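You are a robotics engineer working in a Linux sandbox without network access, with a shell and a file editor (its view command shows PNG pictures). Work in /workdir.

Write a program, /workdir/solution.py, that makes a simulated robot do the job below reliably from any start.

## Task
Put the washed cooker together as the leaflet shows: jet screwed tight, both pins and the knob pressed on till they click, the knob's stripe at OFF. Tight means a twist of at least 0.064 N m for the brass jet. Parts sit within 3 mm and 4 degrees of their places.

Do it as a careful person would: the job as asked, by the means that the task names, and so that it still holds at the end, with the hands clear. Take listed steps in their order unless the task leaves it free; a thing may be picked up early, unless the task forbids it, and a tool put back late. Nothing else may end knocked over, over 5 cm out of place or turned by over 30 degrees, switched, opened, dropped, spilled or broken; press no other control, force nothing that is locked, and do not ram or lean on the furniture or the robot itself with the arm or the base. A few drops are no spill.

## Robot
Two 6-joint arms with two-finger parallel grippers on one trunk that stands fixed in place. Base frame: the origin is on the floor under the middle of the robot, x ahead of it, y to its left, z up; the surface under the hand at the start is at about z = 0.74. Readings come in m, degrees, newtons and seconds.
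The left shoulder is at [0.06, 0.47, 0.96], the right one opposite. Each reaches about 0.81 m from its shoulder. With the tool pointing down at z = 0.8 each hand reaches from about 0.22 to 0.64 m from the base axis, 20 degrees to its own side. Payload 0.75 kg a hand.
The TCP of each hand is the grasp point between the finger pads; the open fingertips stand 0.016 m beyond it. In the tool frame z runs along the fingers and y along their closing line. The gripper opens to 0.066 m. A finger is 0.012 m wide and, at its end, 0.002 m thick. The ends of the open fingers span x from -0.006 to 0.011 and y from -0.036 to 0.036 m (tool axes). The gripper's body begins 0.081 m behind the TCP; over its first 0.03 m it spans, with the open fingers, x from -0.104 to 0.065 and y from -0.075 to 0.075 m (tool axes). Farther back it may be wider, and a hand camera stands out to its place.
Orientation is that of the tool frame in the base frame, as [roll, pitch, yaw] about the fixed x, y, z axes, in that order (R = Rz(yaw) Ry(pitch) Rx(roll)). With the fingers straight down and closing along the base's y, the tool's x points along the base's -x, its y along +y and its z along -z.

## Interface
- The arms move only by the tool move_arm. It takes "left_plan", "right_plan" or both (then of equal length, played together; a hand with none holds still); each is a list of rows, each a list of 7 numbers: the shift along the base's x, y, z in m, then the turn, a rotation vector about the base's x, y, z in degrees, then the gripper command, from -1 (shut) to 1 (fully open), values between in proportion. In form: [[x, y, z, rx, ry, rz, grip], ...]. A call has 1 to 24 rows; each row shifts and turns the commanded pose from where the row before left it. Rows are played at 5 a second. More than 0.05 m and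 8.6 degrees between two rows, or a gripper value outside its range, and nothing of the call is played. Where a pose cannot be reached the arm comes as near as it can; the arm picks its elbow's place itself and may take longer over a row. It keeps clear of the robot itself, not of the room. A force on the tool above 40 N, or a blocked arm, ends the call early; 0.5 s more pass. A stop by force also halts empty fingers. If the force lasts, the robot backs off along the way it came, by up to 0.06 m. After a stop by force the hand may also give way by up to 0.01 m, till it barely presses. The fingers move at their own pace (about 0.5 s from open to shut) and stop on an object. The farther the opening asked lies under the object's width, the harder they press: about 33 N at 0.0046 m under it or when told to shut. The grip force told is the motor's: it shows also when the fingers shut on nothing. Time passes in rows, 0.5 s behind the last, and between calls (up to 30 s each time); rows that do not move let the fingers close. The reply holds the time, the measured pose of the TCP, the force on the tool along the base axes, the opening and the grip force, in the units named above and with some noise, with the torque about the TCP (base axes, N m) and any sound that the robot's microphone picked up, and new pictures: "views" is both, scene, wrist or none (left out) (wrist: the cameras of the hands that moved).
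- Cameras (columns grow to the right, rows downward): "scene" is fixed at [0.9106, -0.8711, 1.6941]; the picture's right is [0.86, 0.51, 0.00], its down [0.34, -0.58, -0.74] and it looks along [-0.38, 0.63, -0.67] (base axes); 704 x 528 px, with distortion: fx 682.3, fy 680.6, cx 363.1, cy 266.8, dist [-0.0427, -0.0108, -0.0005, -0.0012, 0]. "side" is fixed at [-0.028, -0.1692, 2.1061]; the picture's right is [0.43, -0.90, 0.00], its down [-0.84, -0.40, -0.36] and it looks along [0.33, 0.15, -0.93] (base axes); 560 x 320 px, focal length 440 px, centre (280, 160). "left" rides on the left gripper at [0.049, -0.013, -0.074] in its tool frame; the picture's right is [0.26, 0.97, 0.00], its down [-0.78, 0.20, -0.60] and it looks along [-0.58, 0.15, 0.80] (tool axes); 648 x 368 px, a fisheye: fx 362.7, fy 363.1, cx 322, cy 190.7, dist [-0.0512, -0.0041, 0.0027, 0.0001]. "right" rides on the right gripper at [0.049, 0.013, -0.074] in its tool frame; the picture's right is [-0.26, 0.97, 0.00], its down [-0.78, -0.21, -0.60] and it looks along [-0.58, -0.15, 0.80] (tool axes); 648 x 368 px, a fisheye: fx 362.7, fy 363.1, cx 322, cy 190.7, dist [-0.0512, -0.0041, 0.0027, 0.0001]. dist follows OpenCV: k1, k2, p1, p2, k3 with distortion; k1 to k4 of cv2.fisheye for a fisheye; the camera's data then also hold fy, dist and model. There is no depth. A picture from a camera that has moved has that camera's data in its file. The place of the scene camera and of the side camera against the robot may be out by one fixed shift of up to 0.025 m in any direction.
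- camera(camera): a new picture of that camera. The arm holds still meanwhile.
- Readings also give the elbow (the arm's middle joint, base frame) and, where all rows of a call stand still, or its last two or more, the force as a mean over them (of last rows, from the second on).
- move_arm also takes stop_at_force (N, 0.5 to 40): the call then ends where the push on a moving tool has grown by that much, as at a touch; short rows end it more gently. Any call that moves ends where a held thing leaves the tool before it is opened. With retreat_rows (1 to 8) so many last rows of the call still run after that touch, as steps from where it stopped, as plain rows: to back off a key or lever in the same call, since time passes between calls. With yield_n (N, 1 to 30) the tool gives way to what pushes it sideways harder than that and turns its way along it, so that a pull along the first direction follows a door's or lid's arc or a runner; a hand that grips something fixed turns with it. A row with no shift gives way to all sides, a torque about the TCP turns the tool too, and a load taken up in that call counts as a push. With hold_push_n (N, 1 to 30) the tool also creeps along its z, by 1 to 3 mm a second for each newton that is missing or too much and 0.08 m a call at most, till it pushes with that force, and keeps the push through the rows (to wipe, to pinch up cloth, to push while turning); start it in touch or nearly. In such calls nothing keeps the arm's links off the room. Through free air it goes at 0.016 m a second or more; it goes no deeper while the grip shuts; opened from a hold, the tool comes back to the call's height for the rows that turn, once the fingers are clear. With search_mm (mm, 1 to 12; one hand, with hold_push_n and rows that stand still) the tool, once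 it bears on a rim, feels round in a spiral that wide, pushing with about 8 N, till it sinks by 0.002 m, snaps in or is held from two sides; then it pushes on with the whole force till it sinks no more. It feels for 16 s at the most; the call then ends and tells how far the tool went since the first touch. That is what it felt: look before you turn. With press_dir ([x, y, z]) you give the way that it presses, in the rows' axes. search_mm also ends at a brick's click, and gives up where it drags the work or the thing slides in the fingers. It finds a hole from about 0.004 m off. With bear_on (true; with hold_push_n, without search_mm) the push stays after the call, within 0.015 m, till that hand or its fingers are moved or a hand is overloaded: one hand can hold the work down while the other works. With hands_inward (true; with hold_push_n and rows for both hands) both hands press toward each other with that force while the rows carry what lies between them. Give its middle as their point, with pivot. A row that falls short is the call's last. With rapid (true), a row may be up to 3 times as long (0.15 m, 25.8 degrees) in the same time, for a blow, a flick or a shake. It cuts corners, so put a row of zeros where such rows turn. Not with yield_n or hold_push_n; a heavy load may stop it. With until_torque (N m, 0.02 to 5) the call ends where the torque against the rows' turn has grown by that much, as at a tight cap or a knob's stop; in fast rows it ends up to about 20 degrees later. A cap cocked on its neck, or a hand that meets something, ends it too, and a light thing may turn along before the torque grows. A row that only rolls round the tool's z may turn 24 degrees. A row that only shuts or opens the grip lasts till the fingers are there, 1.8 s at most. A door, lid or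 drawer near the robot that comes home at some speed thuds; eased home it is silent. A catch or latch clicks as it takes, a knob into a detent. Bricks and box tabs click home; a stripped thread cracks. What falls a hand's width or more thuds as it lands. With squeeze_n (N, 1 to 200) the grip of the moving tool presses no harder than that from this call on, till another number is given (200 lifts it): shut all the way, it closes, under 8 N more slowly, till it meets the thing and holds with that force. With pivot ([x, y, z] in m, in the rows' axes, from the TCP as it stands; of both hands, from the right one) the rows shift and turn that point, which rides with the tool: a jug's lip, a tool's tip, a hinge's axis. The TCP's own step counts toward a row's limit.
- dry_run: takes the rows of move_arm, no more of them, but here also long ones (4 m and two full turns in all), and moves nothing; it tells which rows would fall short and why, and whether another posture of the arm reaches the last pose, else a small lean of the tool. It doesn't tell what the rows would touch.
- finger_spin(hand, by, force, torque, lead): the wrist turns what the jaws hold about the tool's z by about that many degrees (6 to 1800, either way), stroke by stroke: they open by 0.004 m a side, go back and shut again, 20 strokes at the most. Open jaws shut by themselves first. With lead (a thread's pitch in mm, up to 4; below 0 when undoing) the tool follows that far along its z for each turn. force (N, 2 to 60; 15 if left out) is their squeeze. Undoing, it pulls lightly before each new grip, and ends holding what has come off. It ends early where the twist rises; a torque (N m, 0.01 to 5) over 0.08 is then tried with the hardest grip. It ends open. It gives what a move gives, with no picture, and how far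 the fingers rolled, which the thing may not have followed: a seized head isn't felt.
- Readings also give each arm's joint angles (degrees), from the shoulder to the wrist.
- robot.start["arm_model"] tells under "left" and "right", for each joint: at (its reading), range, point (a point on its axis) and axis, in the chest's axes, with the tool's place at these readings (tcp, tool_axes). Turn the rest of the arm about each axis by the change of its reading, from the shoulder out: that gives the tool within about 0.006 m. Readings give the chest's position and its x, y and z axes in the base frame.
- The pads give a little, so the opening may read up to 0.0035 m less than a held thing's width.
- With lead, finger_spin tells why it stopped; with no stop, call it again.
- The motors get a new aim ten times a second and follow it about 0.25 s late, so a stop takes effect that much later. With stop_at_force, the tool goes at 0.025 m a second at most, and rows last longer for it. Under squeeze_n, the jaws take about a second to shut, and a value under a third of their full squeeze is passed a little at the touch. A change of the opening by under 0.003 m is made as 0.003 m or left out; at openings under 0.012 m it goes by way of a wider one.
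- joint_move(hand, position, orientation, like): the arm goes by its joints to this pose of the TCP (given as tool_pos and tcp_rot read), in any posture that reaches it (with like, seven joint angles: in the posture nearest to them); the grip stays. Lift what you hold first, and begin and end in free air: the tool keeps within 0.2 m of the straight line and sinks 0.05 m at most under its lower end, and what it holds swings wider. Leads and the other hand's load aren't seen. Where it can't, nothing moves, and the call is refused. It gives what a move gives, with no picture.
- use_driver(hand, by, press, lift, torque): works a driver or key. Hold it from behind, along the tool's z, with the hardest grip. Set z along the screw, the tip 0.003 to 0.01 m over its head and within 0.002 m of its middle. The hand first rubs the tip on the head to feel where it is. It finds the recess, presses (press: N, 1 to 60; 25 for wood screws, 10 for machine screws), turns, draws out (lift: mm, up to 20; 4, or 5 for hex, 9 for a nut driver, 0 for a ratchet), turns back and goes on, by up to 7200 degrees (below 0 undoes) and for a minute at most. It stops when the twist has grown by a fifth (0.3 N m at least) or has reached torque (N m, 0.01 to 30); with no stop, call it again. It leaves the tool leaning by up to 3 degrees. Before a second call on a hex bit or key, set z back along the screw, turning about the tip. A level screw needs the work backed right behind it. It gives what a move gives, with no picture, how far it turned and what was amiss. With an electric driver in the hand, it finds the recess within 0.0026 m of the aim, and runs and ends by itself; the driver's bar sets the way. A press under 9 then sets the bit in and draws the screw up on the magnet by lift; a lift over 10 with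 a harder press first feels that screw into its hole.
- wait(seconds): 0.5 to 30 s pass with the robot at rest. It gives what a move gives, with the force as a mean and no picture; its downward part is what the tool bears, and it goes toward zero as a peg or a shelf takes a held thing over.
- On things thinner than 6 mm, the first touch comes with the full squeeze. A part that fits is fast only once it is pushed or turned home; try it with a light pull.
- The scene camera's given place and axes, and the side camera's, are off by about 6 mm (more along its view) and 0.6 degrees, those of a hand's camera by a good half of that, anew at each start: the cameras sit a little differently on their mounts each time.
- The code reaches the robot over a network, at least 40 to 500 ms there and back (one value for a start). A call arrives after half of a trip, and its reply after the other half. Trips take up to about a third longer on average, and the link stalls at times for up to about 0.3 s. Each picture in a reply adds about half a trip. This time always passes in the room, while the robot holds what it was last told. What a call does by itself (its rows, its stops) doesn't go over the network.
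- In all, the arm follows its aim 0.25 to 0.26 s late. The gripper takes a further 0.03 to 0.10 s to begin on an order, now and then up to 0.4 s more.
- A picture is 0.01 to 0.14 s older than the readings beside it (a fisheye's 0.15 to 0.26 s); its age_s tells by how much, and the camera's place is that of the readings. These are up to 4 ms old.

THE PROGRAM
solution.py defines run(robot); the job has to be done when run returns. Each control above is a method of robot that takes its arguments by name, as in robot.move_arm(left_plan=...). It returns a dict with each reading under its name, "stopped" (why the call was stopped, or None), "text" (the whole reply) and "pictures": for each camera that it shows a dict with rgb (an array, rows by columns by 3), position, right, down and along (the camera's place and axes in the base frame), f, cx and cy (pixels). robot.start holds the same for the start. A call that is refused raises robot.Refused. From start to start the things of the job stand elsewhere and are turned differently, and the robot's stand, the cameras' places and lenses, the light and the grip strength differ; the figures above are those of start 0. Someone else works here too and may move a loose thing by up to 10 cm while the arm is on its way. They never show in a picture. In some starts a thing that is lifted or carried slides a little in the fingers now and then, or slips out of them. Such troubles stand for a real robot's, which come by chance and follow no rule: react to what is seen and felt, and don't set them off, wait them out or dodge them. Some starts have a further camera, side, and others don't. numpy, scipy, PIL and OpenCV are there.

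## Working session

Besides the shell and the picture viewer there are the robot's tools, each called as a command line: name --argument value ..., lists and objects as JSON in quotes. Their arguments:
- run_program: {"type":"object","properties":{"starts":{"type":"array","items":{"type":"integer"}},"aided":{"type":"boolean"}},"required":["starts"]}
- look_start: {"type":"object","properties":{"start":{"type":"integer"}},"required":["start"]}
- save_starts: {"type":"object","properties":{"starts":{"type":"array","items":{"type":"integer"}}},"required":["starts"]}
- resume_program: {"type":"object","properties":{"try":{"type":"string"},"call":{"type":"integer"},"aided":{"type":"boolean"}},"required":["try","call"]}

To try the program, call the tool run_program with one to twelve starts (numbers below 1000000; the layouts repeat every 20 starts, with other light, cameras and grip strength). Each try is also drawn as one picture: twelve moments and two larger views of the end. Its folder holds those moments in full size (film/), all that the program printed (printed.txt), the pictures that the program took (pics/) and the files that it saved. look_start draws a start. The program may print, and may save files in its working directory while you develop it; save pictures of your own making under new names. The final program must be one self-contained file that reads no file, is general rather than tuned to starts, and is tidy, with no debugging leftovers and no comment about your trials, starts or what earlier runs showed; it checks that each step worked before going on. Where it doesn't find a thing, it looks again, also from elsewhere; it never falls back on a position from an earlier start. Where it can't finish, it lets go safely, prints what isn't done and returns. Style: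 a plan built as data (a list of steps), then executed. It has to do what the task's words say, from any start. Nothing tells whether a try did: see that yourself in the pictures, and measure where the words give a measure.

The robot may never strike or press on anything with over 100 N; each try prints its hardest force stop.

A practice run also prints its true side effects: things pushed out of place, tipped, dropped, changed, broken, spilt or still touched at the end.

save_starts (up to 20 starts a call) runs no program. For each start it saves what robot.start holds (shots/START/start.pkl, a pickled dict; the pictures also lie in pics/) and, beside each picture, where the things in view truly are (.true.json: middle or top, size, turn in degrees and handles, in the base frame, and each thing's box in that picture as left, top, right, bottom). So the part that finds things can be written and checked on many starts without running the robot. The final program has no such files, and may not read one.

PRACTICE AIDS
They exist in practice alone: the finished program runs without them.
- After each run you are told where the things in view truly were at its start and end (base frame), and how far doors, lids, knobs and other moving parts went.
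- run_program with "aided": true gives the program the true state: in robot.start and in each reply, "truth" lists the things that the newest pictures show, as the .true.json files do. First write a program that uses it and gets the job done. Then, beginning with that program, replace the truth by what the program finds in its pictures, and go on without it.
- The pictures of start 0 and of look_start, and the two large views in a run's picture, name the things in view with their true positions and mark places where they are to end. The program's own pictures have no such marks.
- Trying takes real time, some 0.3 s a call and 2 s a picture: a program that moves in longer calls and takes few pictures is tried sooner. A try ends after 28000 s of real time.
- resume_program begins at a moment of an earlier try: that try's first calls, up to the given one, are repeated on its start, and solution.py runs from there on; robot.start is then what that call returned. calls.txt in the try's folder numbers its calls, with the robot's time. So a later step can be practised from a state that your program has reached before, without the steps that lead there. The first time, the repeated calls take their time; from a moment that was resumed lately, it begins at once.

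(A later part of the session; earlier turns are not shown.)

run_program --starts '[432,433,434,435,436,437,438,439,440,441,442,443]'

```text
start 432: the program ran to its end; ended at 1815 s after 944 calls; force stops 0; side effects: none; picture: runs/057_start432/film.png
truly, at the start (base frame, m): spare cooker body middle [0.465, 0.07, 0.785], turned -89.0 degrees; mixing tube middle [0.558, -0.338, 0.761], turned 4.0 degrees; burner head middle [0.344, -0.16, 0.755], turned -87.0 degrees; brass burner crown middle [0.349, -0.262, 0.754], turned -87.0 degrees; burner cap middle [0.406, -0.344, 0.751], turned -87.0 degrees; drip ring middle [0.516, -0.201, 0.753], turned -87.0 degrees; spare pan support middle [0.512, 0.341, 0.774], turned -170.0 degrees; knob collar middle [0.336, 0.464, 0.748], turned 33.0 degrees; brass jet middle [0.491, -0.342, 0.754], turned 93.0 degrees; spare cooker knob middle [0.345, 0.389, 0.756], turned -93.0 degrees; spark pin middle [0.339, 0.28, 0.765], turned 87.0 degrees; flame sensor middle [0.341, 0.32, 0.765], turned 87.0 degrees; pin block middle [0.34, 0.3, 0.75], turned -93.0 degrees; burner tray middle [0.456, -0.24, 0.747], turned -87.0 degrees; pan support tray middle [0.462, 0.368, 0.747], turned -93.0 degrees
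truly, at the end (base frame, m): spare cooker body middle [0.465, 0.071, 0.785], turned -89.0 degrees; mixing tube middle [0.49, 0.071, 0.809], turned 64.0 degrees; burner head middle [0.489, 0.071, 0.818], turned -123.0 degrees; brass burner crown middle [0.489, 0.07, 0.828], turned -136.0 degrees; burner cap middle [0.489, 0.07, 0.84], turned -110.0 degrees; drip ring middle [0.489, 0.072, 0.819], turned -13.0 degrees; spare pan support middle [0.488, 0.072, 0.84], turned -179.0 degrees; knob collar middle [0.361, -0.018, 0.815], turned 20.0 degrees; spare cooker knob middle [0.361, -0.018, 0.832], turned -89.0 degrees; spark pin middle [0.452, 0.108, 0.831], turned 75.0 degrees; flame sensor middle [0.453, 0.034, 0.83], turned 61.0 degrees; pin block middle [0.339, 0.3, 0.75], turned -94.0 degrees; pan support tray middle [0.462, 0.368, 0.747], turned -93.0 degrees; burner tray middle [0.456, -0.24, 0.747], turned -87.0 degrees
drip ring: the drip ring sits askew
The cooker is put together.

start 433: the program ran to its end; ended at 1880 s after 855 calls; force stops 0; side effects: none; picture: runs/057_start433/film.png
truly, at the start (base frame, m): spare cooker body middle [0.491, -0.07, 0.785], turned -90.0 degrees; mixing tube middle [0.617, -0.486, 0.761], turned -88.0 degrees; burner head middle [0.392, -0.306, 0.755], turned -88.0 degrees; brass burner crown middle [0.396, -0.408, 0.754], turned -88.0 degrees; burner cap middle [0.452, -0.491, 0.751], turned -88.0 degrees; drip ring middle [0.564, -0.349, 0.753], turned -88.0 degrees; spare pan support middle [0.537, 0.25, 0.774], turned 86.0 degrees; knob collar middle [0.385, 0.322, 0.748], turned -94.0 degrees; brass jet middle [0.537, -0.489, 0.754], turned 92.0 degrees; spare cooker knob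 middle [0.38, 0.248, 0.756], turned -94.0 degrees; spark pin middle [0.372, 0.139, 0.765], turned 86.0 degrees; flame sensor middle [0.375, 0.179, 0.765], turned 86.0 degrees; pin block middle [0.374, 0.159, 0.75], turned -94.0 degrees; pan support tray middle [0.497, 0.226, 0.747], turned -94.0 degrees; burner tray middle [0.503, -0.388, 0.747], turned -88.0 degrees
truly, at the end (base frame, m): spare cooker body middle [0.491, -0.07, 0.785], turned -90.0 degrees; mixing tube middle [0.517, -0.07, 0.809], turned -50.0 degrees; burner head middle [0.517, -0.071, 0.818], turned -63.0 degrees; brass burner crown middle [0.517, -0.071, 0.828], turned -122.0 degrees; burner cap middle [0.518, -0.071, 0.84], turned 10.0 degrees; drip ring middle [0.516, -0.07, 0.819], turned -81.0 degrees; spare pan support middle [0.516, -0.071, 0.84], turned -2.0 degrees; knob collar middle [0.386, -0.159, 0.815], turned -70.0 degrees; spare cooker knob middle [0.387, -0.159, 0.832], turned -91.0 degrees; spark pin middle [0.48, -0.033, 0.831], turned 59.0 degrees; flame sensor middle [0.48, -0.107, 0.83], turned 55.0 degrees; burner tray middle [0.503, -0.388, 0.747], turned -88.0 degrees; pin block middle [0.374, 0.159, 0.75], turned -94.0 degrees; pan support tray middle [0.497, 0.226, 0.747], turned -94.0 degrees; blue t-shirt middle [0.563, 0.699, 0.772], its own corners (two of the hem, then the upper outer ends) [[0.484, 0.695, 0.741], [0.556, 0.703, 0.741], [0.612, 0.601, 0.741], [0.508, 0.776, 0.741]], the middle of its top edge [0.647, 0.677, 0.745], 20% lying open
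burner crown: the burner crown has been moved
The cooker is put together.

start 434: the program ran to its end; ended at 1559 s after 831 calls; force stops 0; side effects: none; picture: runs/057_start434/film.png
truly, at the start (base frame, m): spare cooker body middle [0.472, -0.022, 0.785], turned -89.0 degrees; mixing tube middle [0.55, -0.439, 0.761], turned -89.0 degrees; burner head middle [0.329, -0.254, 0.755], turned -89.0 degrees; brass burner crown middle [0.331, -0.356, 0.754], turned -89.0 degrees; burner cap middle [0.385, -0.44, 0.751], turned -89.0 degrees; drip ring middle [0.5, -0.301, 0.753], turned -89.0 degrees; spare pan support middle [0.503, 0.286, 0.774], turned -91.0 degrees; knob collar middle [0.333, 0.378, 0.748], turned -91.0 degrees; brass jet middle [0.47, -0.441, 0.754], turned 91.0 degrees; spare cooker knob middle [0.331, 0.304, 0.756], turned -91.0 degrees; spark pin middle [0.329, 0.195, 0.765], turned 89.0 degrees; flame sensor middle [0.33, 0.235, 0.765], turned 89.0 degrees; pin block middle [0.329, 0.215, 0.75], turned -91.0 degrees; pan support tray middle [0.449, 0.287, 0.747], turned -91.0 degrees; burner tray middle [0.438, -0.338, 0.747], turned -89.0 degrees
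truly, at the end (base frame, m): spare cooker body middle [0.472, -0.022, 0.785], turned -89.0 degrees; mixing tube middle [0.497, -0.022, 0.809], turned -40.0 degrees; burner head middle [0.497, -0.022, 0.818], turned -124.0 degrees; brass burner crown middle [0.497, -0.022, 0.828], turned -114.0 degrees; burner cap middle [0.497, -0.022, 0.84], turned -101.0 degrees; drip ring middle [0.496, -0.021, 0.819], turned -39.0 degrees; spare pan support middle [0.498, -0.022, 0.84], turned -91.0 degrees; knob collar middle [0.368, -0.111, 0.815], turned -67.0 degrees; spare cooker knob middle [0.368, -0.111, 0.832], turned -89.0 degrees; spark pin middle [0.46, 0.015, 0.831], turned 89.0 degrees; flame sensor middle [0.461, -0.059, 0.83], turned 107.0 degrees; burner tray middle [0.439, -0.338, 0.747], turned -89.0 degrees; pan support tray middle [0.449, 0.287, 0.747], turned -91.0 degrees; pin block middle [0.329, 0.215, 0.75], turned -92.0 degrees; blue t-shirt middle [0.513, 0.749, 0.772], its own corners (two of the hem, then the upper outer ends) [[0.434, 0.745, 0.741], [0.506, 0.753, 0.741], [0.562, 0.651, 0.741], [0.458, 0.826, 0.741]], the middle of its top edge [0.597, 0.727, 0.745], 20% lying open
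The cooker is put together.

start 435: the program ran to its end; ended at 1669 s after 910 calls; force stops 0; side effects: none; picture: runs/057_start435/film.png
truly, at the start (base frame, m): spare cooker body middle [0.442, 0.034, 0.785], turned -88.0 degrees; mixing tube middle [0.568, -0.379, 0.761], turned -86.0 degrees; burner head middle [0.336, -0.208, 0.755], turned -86.0 degrees; brass burner crown middle [0.344, -0.31, 0.754], turned -86.0 degrees; burner cap middle [0.403, -0.39, 0.751], turned -86.0 degrees; drip ring middle [0.509, -0.245, 0.753], turned -86.0 degrees; spare pan support middle [0.504, 0.334, 0.774], turned -88.0 degrees; knob collar middle [0.358, 0.429, 0.748], turned -76.0 degrees; brass jet middle [0.488, -0.386, 0.754], turned 94.0 degrees; spare cooker knob middle [0.331, 0.343, 0.756], turned -88.0 degrees; spark pin middle [0.334, 0.234, 0.765], turned 92.0 degrees; flame sensor middle [0.333, 0.274, 0.765], turned 92.0 degrees; pin block middle [0.334, 0.254, 0.75], turned -88.0 degrees; burner tray middle [0.45, -0.285, 0.747], turned -86.0 degrees; pan support tray middle [0.45, 0.332, 0.747], turned -88.0 degrees
truly, at the end (base frame, m): spare cooker body middle [0.442, 0.034, 0.785], turned -88.0 degrees; mixing tube middle [0.467, 0.036, 0.809], turned -50.0 degrees; burner head middle [0.467, 0.036, 0.818], turned -36.0 degrees; brass burner crown middle [0.467, 0.035, 0.828], turned -170.0 degrees; burner cap middle [0.466, 0.035, 0.84], turned -108.0 degrees; drip ring middle [0.467, 0.036, 0.819], turned -77.0 degrees; spare pan support middle [0.467, 0.036, 0.84], turned -178.0 degrees; knob collar middle [0.341, -0.058, 0.815], turned -61.0 degrees; spare cooker knob middle [0.34, -0.058, 0.832],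 turned -87.0 degrees; spark pin middle [0.429, 0.071, 0.831], turned 86.0 degrees; flame sensor middle [0.431, -0.003, 0.831], turned 89.0 degrees; pin block middle [0.334, 0.256, 0.75], turned -86.0 degrees; pan support tray middle [0.449, 0.332, 0.747], turned -88.0 degrees; burner tray middle [0.45, -0.285, 0.747], turned -86.0 degrees
burner crown: stopped in row 4 (right hand): the held thing left the tool; the commanded pose is now the measured one
The cooker is put together.

start 436: the program ran to its end; ended at 1552 s after 860 calls; force stops 0; side effects: none; picture: runs/057_start436/film.png
truly, at the start (base frame, m): spare cooker body middle [0.442, 0.025, 0.785], turned -91.0 degrees; mixing tube middle [0.577, -0.388, 0.761], turned -90.0 degrees; burner head middle [0.359, -0.199, 0.755], turned -90.0 degrees; brass burner crown middle [0.359, -0.301, 0.754], turned -90.0 degrees; burner cap middle [0.412, -0.386, 0.751], turned -90.0 degrees; drip ring middle [0.529, -0.249, 0.753], turned -90.0 degrees; spare pan support middle [0.492, 0.337, 0.774], turned -90.0 degrees; knob collar middle [0.32, 0.424, 0.748], turned -90.0 degrees; brass jet middle [0.497, -0.388, 0.754], turned 90.0 degrees; spare cooker knob middle [0.299, 0.345, 0.756], turned 87.0 degrees; spark pin middle [0.321, 0.241, 0.765], turned 90.0 degrees; flame sensor middle [0.321, 0.281, 0.765], turned 90.0 degrees; burner tray middle [0.467, -0.285, 0.747], turned -90.0 degrees; pin block middle [0.321, 0.261, 0.75], turned -90.0 degrees; pan support tray middle [0.438, 0.337, 0.747], turned -90.0 degrees; cooker leaflet middle [0.755, -0.028, 0.873], turned -90.0 degrees
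truly, at the end (base frame, m): spare cooker body middle [0.494, 0.001, 0.785], turned -90.0 degrees; mixing tube middle [0.519, 0.001, 0.809], turned -55.0 degrees; burner head middle [0.519, 0.001, 0.818], turned -126.0 degrees; brass burner crown middle [0.518, 0.001, 0.828], turned -17.0 degrees; burner cap middle [0.518, 0.0, 0.84], turned -103.0 degrees; drip ring middle [0.518, 0.001, 0.819], turned -21.0 degrees; spare pan support middle [0.518, -0.001, 0.84], turned -1.0 degrees; knob collar middle [0.388, -0.086, 0.815], turned -76.0 degrees; spare cooker knob middle [0.388, -0.086, 0.832], turned -90.0 degrees; spark pin middle [0.482, 0.038, 0.831], turned 79.0 degrees; flame sensor middle [0.481, -0.036, 0.83], turned 29.0 degrees; pin block middle [0.32, 0.263, 0.75], turned -91.0 degrees; pan support tray middle [0.438, 0.337, 0.747], turned -90.0 degrees; burner tray middle [0.467, -0.285, 0.747], turned -90.0 degrees
The cooker is put together.

start 437: the program ran to its end; ended at 1628 s after 890 calls; force stops 0; side effects: none; picture: runs/057_start437/film.png
truly, at the start (base frame, m): spare cooker body middle [0.471, -0.024, 0.785], turned -86.0 degrees; mixing tube middle [0.66, -0.437, 0.752], turned 84.0 degrees; burner head middle [0.352, -0.244, 0.755], turned -90.0 degrees; brass burner crown middle [0.352, -0.346, 0.754], turned -90.0 degrees; burner cap middle [0.405, -0.431, 0.751], turned -90.0 degrees; drip ring middle [0.522, -0.294, 0.753], turned -90.0 degrees; spare pan support middle [0.508, 0.302, 0.774], turned -83.0 degrees; knob collar middle [0.338, 0.366, 0.748], turned -38.0 degrees; brass jet middle [0.49, -0.433, 0.754], turned 90.0 degrees; spare cooker knob middle [0.317, 0.296, 0.756],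 turned -173.0 degrees; spark pin middle [0.349, 0.187, 0.765], turned 97.0 degrees; flame sensor middle [0.344, 0.227, 0.765], turned 97.0 degrees; pin block middle [0.346, 0.207, 0.75], turned -83.0 degrees; pan support tray middle [0.454, 0.296, 0.747], turned -83.0 degrees; burner tray middle [0.46, -0.33, 0.747], turned -90.0 degrees
truly, at the end (base frame, m): spare cooker body middle [0.471, -0.024, 0.785], turned -86.0 degrees; mixing tube middle [0.496, -0.022, 0.809], turned 104.0 degrees; burner head middle [0.497, -0.022, 0.818], turned -121.0 degrees; brass burner crown middle [0.497, -0.023, 0.828], turned -13.0 degrees; burner cap middle [0.497, -0.022, 0.84], turned 12.0 degrees; drip ring middle [0.495, -0.022, 0.819], turned -53.0 degrees; spare pan support middle [0.496, -0.022, 0.84], turned -177.0 degrees; knob collar middle [0.372, -0.12, 0.815], turned -22.0 degrees; brass jet middle [0.496, -0.023, 0.81], turned -159.0 degrees; spare cooker knob middle [0.373, -0.12, 0.832], turned -86.0 degrees; spark pin middle [0.457, 0.012, 0.831], turned 100.0 degrees; flame sensor middle [0.462, -0.062, 0.83], turned 49.0 degrees; burner tray middle [0.46, -0.33, 0.747], turned -90.0 degrees; pan support tray middle [0.454, 0.296, 0.747], turned -83.0 degrees; pin block middle [0.347, 0.204, 0.75], turned -83.0 degrees; blue t-shirt middle [0.513, 0.749, 0.772], its own corners (two of the hem, then the upper outer ends) [[0.434, 0.745, 0.741], [0.506, 0.753, 0.741], [0.562, 0.651, 0.741], [0.458, 0.826, 0.741]], the middle of its top edge [0.597, 0.727, 0.745], 20% lying open
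The cooker is put together.

start 438: the program ran to its end; ended at 1634 s after 868 calls; force stops 0; side effects: none; picture: runs/057_start438/film.png
truly, at the start (base frame, m): spare cooker body middle [0.477, 0.028, 0.785], turned -3.0 degrees; mixing tube middle [0.57, -0.383, 0.761], turned -90.0 degrees; burner head middle [0.352, -0.194, 0.755], turned -90.0 degrees; brass burner crown middle [0.352, -0.296, 0.754], turned -90.0 degrees; burner cap middle [0.405, -0.381, 0.751], turned -90.0 degrees; drip ring middle [0.522, -0.244, 0.753], turned -90.0 degrees; spare pan support middle [0.5, 0.356, 0.774], turned -85.0 degrees; knob collar middle [0.327, 0.435, 0.748], turned -68.0 degrees; brass jet middle [0.49, -0.383, 0.754], turned 90.0 degrees; spare cooker knob middle [0.359, 0.338, 0.756], turned -4.0 degrees; spark pin middle [0.338, 0.245, 0.765], turned 95.0 degrees; flame sensor middle [0.334, 0.285, 0.765], turned 95.0 degrees; pin block middle [0.336, 0.265, 0.75], turned -85.0 degrees; pan support tray middle [0.446, 0.351, 0.747], turned -85.0 degrees; burner tray middle [0.46, -0.28, 0.747], turned -90.0 degrees; cooker leaflet middle [0.751, -0.025, 0.873], turned -94.0 degrees
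truly, at the end (base frame, m): spare cooker body middle [0.478, 0.028, 0.785], turned -3.0 degrees; mixing tube middle [0.48, 0.053, 0.809], turned -27.0 degrees; burner head middle [0.479, 0.053, 0.818], turned -123.0 degrees; brass burner crown middle [0.48, 0.053, 0.828], turned -40.0 degrees; burner cap middle [0.48, 0.053, 0.84], turned -112.0 degrees; drip ring middle [0.478, 0.053, 0.819], turned -24.0 degrees; spare pan support middle [0.477, 0.053, 0.84], turned -93.0 degrees; knob collar middle [0.56, -0.082, 0.815], turned -40.0 degrees; spare cooker knob middle [0.56, -0.082, 0.832], turned -2.0 degrees; spark pin middle [0.441, 0.018, 0.831], turned 87.0 degrees; flame sensor middle [0.514, 0.014, 0.832], turned 32.0 degrees; pin block middle [0.336, 0.265, 0.75], turned -85.0 degrees; pan support tray middle [0.446, 0.351, 0.747], turned -85.0 degrees; burner tray middle [0.46, -0.28, 0.747], turned -90.0 degrees
The cooker is put together.

start 439: the program ran to its end; ended at 1782 s after 860 calls; force stops 0; side effects: none; picture: runs/057_start439/film.png
truly, at the start (base frame, m): spare cooker body middle [0.477, 0.038, 0.785], turned -92.0 degrees; mixing tube middle [0.62, -0.383, 0.761], turned -90.0 degrees; burner head middle [0.402, -0.194, 0.755], turned -90.0 degrees; brass burner crown middle [0.402, -0.296, 0.754], turned -90.0 degrees; burner cap middle [0.455, -0.381, 0.751], turned -90.0 degrees; drip ring middle [0.572, -0.244, 0.753], turned -90.0 degrees; spare pan support middle [0.57, 0.338, 0.774], turned -91.0 degrees; knob collar middle [0.4, 0.43, 0.748], turned -91.0 degrees; brass jet middle [0.54, -0.383, 0.754], turned 90.0 degrees; spare cooker knob middle [0.398, 0.356, 0.756], turned -91.0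 degrees; spark pin middle [0.396, 0.247, 0.765], turned 89.0 degrees; flame sensor middle [0.397, 0.287, 0.765], turned 89.0 degrees; pin block middle [0.396, 0.267, 0.75], turned -91.0 degrees; pan support tray middle [0.516, 0.339, 0.747], turned -91.0 degrees; burner tray middle [0.51, -0.28, 0.747], turned -90.0 degrees
truly, at the end (base frame, m): spare cooker body middle [0.478, 0.038, 0.785], turned -92.0 degrees; mixing tube middle [0.503, 0.037, 0.809], turned -67.0 degrees; burner head middle [0.503, 0.036, 0.818], turned -115.0 degrees; brass burner crown middle [0.504, 0.036, 0.828], turned -21.0 degrees; burner cap middle [0.503, 0.036, 0.84], turned -104.0 degrees; drip ring middle [0.502, 0.037, 0.819], turned -33.0 degrees; spare pan support middle [0.502, 0.037, 0.84], turned -93.0 degrees; knob collar middle [0.37, -0.046, 0.815], turned -93.0 degrees; brass jet middle [0.503, 0.037, 0.81], turned 82.0 degrees; spare cooker knob middle [0.37, -0.046, 0.832], turned -91.0 degrees; spark pin middle [0.468, 0.076, 0.831], turned 82.0 degrees; flame sensor middle [0.465, 0.002, 0.831], turned 55.0 degrees; pin block middle [0.393, 0.268, 0.75], turned -90.0 degrees; pan support tray middle [0.516, 0.339, 0.747], turned -91.0 degrees; burner tray middle [0.51, -0.28, 0.747], turned -90.0 degrees
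The cooker is put together.

start 440: the program ran to its end; ended at 1832 s after 942 calls; force stops 0; side effects: none; picture: runs/057_start440/film.png
truly, at the start (base frame, m): spare cooker body middle [0.495, 0.035, 0.785], turned -93.0 degrees; mixing tube middle [0.631, -0.381, 0.761], turned -91.0 degrees; burner head middle [0.415, -0.189, 0.755], turned -91.0 degrees; brass burner crown middle [0.414, -0.291, 0.754], turned -91.0 degrees; burner cap middle [0.466, -0.377, 0.751], turned -91.0 degrees; drip ring middle [0.584, -0.241, 0.753], turned -91.0 degrees; spare pan support middle [0.573, 0.329, 0.774], turned -89.0 degrees; knob collar middle [0.4, 0.415, 0.748], turned -89.0 degrees; brass jet middle [0.551, -0.38, 0.754], turned 89.0 degrees; spare cooker knob middle [0.378, 0.347, 0.756], turned -121.0 degrees; spark pin middle [0.402, 0.232, 0.765], turned 91.0 degrees; flame sensor middle [0.401, 0.272, 0.765], turned 91.0 degrees; pin block middle [0.401, 0.252, 0.75], turned -89.0 degrees; pan support tray middle [0.519, 0.329, 0.747], turned -89.0 degrees
truly, at the end (base frame, m): spare cooker body middle [0.495, 0.035, 0.785], turned -93.0 degrees; mixing tube middle [0.52, 0.034, 0.809], turned -32.0 degrees; burner head middle [0.52, 0.034, 0.818], turned -117.0 degrees; brass burner crown middle [0.52, 0.034, 0.828], turned -33.0 degrees; burner cap middle [0.521, 0.034, 0.84], turned -104.0 degrees; drip ring middle [0.519, 0.034, 0.819], turned -70.0 degrees; spare pan support middle [0.518, 0.034, 0.84], turned -93.0 degrees; knob collar middle [0.385, -0.048, 0.815], turned -106.0 degrees; brass jet middle [0.52, 0.034, 0.81], turned -134.0 degrees; spare cooker knob middle [0.385, -0.048, 0.832], turned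 -92.0 degrees; spark pin middle [0.485, 0.072, 0.831], turned 97.0 degrees; flame sensor middle [0.481, -0.002, 0.831], turned 28.0 degrees; pin block middle [0.4, 0.252, 0.75], turned -88.0 degrees; pan support tray middle [0.518, 0.328, 0.747], turned -89.0 degrees; burner tray middle [0.522, -0.276, 0.747], turned -91.0 degrees
brass jet: the brass jet has been moved
The cooker is put together.

start 441: the program ran to its end; ended at 1533 s after 826 calls; force stops 0; side effects: none; picture: runs/057_start441/film.png
truly, at the start (base frame, m): spare cooker body middle [0.49, 0.025, 0.785], turned -90.0 degrees; mixing tube middle [0.656, -0.379, 0.761], turned 32.0 degrees; burner head middle [0.409, -0.191, 0.755], turned -91.0 degrees; brass burner crown middle [0.407, -0.293, 0.754], turned -91.0 degrees; burner cap middle [0.459, -0.379, 0.751], turned -91.0 degrees; drip ring middle [0.578, -0.243, 0.753], turned -91.0 degrees; spare pan support middle [0.531, 0.356, 0.774], turned 14.0 degrees; knob collar middle [0.373, 0.41, 0.748], turned -88.0 degrees; brass jet middle [0.544, -0.382, 0.754], turned 89.0 degrees; spare cooker knob middle [0.376, 0.336, 0.756], turned -88.0 degrees; spark pin middle [0.38, 0.227, 0.765], turned 92.0 degrees; flame sensor middle [0.379, 0.267, 0.765], turned 92.0 degrees; pin block middle [0.38, 0.247, 0.75], turned -88.0 degrees; pan support tray middle [0.494, 0.327, 0.747], turned -88.0 degrees; burner tray middle [0.516, -0.279, 0.747], turned -91.0 degrees
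truly, at the end (base frame, m): spare cooker body middle [0.491, 0.025, 0.785], turned -90.0 degrees; mixing tube middle [0.516, 0.024, 0.809], turned 67.0 degrees; burner head middle [0.516, 0.024, 0.818], turned -115.0 degrees; brass burner crown middle [0.516, 0.025, 0.828], turned -127.0 degrees; burner cap middle [0.516, 0.025, 0.84], turned -103.0 degrees; drip ring middle [0.516, 0.024, 0.819], turned -40.0 degrees; spare pan support middle [0.515, 0.024, 0.84], turned -1.0 degrees; knob collar middle [0.385, -0.063, 0.815], turned -88.0 degrees; brass jet middle [0.516, 0.025, 0.81], turned 79.0 degrees; spare cooker knob middle [0.386, -0.063, 0.832], turned -91.0 degrees; spark pin middle [0.479, 0.062, 0.831], turned 83.0 degrees; flame sensor middle [0.479, -0.012, 0.832], turned 55.0 degrees; pin block middle [0.379, 0.248, 0.75], turned -88.0 degrees; pan support tray middle [0.494, 0.326, 0.747], turned -88.0 degrees; burner tray middle [0.516, -0.279, 0.747], turned -91.0 degrees
The cooker is put together.

start 442: the program ran to its end; ended at 1556 s after 862 calls; force stops 0; side effects: none; picture: runs/057_start442/film.png
truly, at the start (base frame, m): spare cooker body middle [0.41, -0.058, 0.785], turned -90.0 degrees; mixing tube middle [0.52, -0.479, 0.761], turned -89.0 degrees; burner head middle [0.299, -0.293, 0.755], turned -89.0 degrees; brass burner crown middle [0.3, -0.395, 0.754], turned -89.0 degrees; burner cap middle [0.355, -0.48, 0.751], turned -89.0 degrees; drip ring middle [0.47, -0.341, 0.753], turned -89.0 degrees; spare pan support middle [0.446, 0.259, 0.774], turned 165.0 degrees; knob collar middle [0.283, 0.327, 0.748], turned -89.0 degrees; brass jet middle [0.44, -0.48, 0.754], turned 91.0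 degrees; spare cooker knob middle [0.284, 0.253, 0.756], turned -89.0 degrees; spark pin middle [0.286, 0.144, 0.765], turned 91.0 degrees; flame sensor middle [0.285, 0.184, 0.765], turned 91.0 degrees; pin block middle [0.285, 0.164, 0.75], turned -89.0 degrees; pan support tray middle [0.402, 0.24, 0.747], turned -89.0 degrees; burner tray middle [0.408, -0.378, 0.747], turned -89.0 degrees; cooker leaflet middle [0.704, -0.139, 0.873], turned -85.0 degrees
truly, at the end (base frame, m): spare cooker body middle [0.41, -0.058, 0.785], turned -90.0 degrees; mixing tube middle [0.435, -0.058, 0.809], turned -41.0 degrees; burner head middle [0.435, -0.058, 0.818], turned -76.0 degrees; brass burner crown middle [0.435, -0.058, 0.828], turned -65.0 degrees; burner cap middle [0.435, -0.058, 0.84], turned 20.0 degrees; drip ring middle [0.434, -0.057, 0.819], turned -87.0 degrees; spare pan support middle [0.434, -0.058, 0.84], turned 179.0 degrees; knob collar middle [0.305, -0.145, 0.815], turned -62.0 degrees; spare cooker knob middle [0.305, -0.146, 0.832], turned -90.0 degrees; spark pin middle [0.398, -0.021, 0.831], turned 94.0 degrees; flame sensor middle [0.398, -0.095, 0.831], turned 44.0 degrees; burner tray middle [0.408, -0.378, 0.747], turned -89.0 degrees; pan support tray middle [0.402, 0.24, 0.747], turned -89.0 degrees; pin block middle [0.286, 0.163, 0.75], turned -89.0 degrees; blue t-shirt middle [0.463, 0.699, 0.772], its own corners (two of the hem, then the upper outer ends) [[0.384, 0.695, 0.741], [0.456, 0.703, 0.741], [0.512, 0.601, 0.741], [0.408, 0.776, 0.741]], the middle of its top edge [0.547, 0.677, 0.745], 20% lying open
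knob: the knob has been moved
The cooker is put together.

start 443: the program ran to its end; ended at 1715 s after 890 calls; force stops 0; side effects: none; picture: runs/057_start443/film.png
truly, at the start (base frame, m): spare cooker body middle [0.45, -0.029, 0.785], turned -88.0 degrees; mixing tube middle [0.574, -0.439, 0.761], turned -129.0 degrees; burner head middle [0.337, -0.257, 0.755], turned -88.0 degrees; brass burner crown middle [0.34, -0.359, 0.754], turned -88.0 degrees; burner cap middle [0.396, -0.442, 0.751], turned -88.0 degrees; drip ring middle [0.508, -0.301, 0.753], turned -88.0 degrees; spare pan support middle [0.498, 0.29, 0.774], turned 12.0 degrees; knob collar middle [0.325, 0.351, 0.748], turned -20.0 degrees; brass jet middle [0.481, -0.441, 0.754], turned 92.0 degrees; spare cooker knob middle [0.337, 0.287, 0.756], turned -88.0 degrees; spark pin middle [0.341, 0.178, 0.765], turned 92.0 degrees; flame sensor middle [0.339, 0.218, 0.765], turned 92.0 degrees; pin block middle [0.34, 0.198, 0.75], turned -88.0 degrees; burner tray middle [0.448, -0.339, 0.747], turned -88.0 degrees; pan support tray middle [0.456, 0.277, 0.747], turned -88.0 degrees
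truly, at the end (base frame, m): spare cooker body middle [0.449, -0.029, 0.785], turned -88.0 degrees; mixing tube middle [0.474, -0.029, 0.809], turned -83.0 degrees; burner head middle [0.474, -0.029, 0.818], turned -74.0 degrees; brass burner crown middle [0.474, -0.029, 0.828], turned -13.0 degrees; burner cap middle [0.474, -0.029, 0.84], turned 22.0 degrees; drip ring middle [0.473, -0.028, 0.819], turned -79.0 degrees; spare pan support middle [0.474, -0.028, 0.84], turned -89.0 degrees; knob collar middle [0.347, -0.121, 0.815], turned -125.0 degrees; spare cooker knob middle [0.347, -0.121, 0.832], turned -88.0 degrees; spark pin middle [0.436, 0.007, 0.831], turned 91.0 degrees; flame sensor middle [0.438, -0.067, 0.831], turned 110.0 degrees; burner tray middle [0.448, -0.339, 0.747], turned -88.0 degrees; pan support tray middle [0.456, 0.277, 0.747], turned -88.0 degrees; pin block middle [0.339, 0.2, 0.75], turned -91.0 degrees; blue t-shirt middle [0.513, 0.749, 0.772], its own corners (two of the hem, then the upper outer ends) [[0.434, 0.745, 0.741], [0.506, 0.753, 0.741], [0.562, 0.651, 0.741], [0.458, 0.826, 0.741]], the middle of its top edge [0.597, 0.727, 0.745], 20% lying open
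drip ring: stopped in row 9 (right hand): the held thing left the tool; the commanded pose is now the measured one
pan support: stopped in row 6 (left hand): the held thing left the tool; the commanded pose is now the measured one
The cooker is put together.
```

View /workdir/runs/057_start443/film.png

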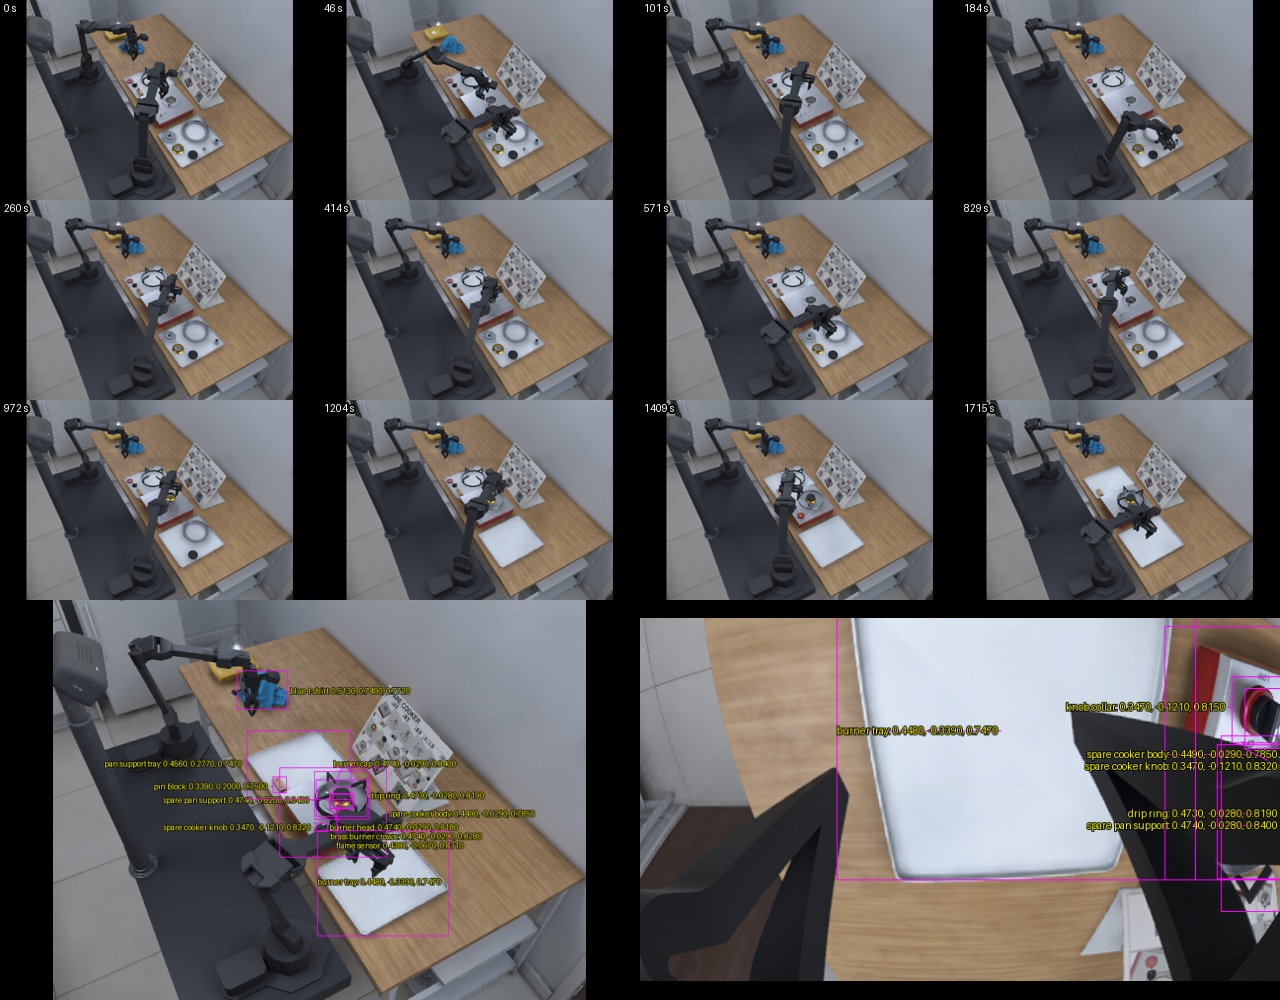

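```bash
cd /workdir; cmp solution.py tmp/final_c.py && echo same; ls runs/057_start443/film
```

```text
same
00_0s.png
01_46s.png
02_101s.png
03_184s.png
04_260s.png
05_414s.png
06_571s.png
07_829s.png
08_972s.png
09_1204s.png
10_1409s.png
11_1715s.png
```

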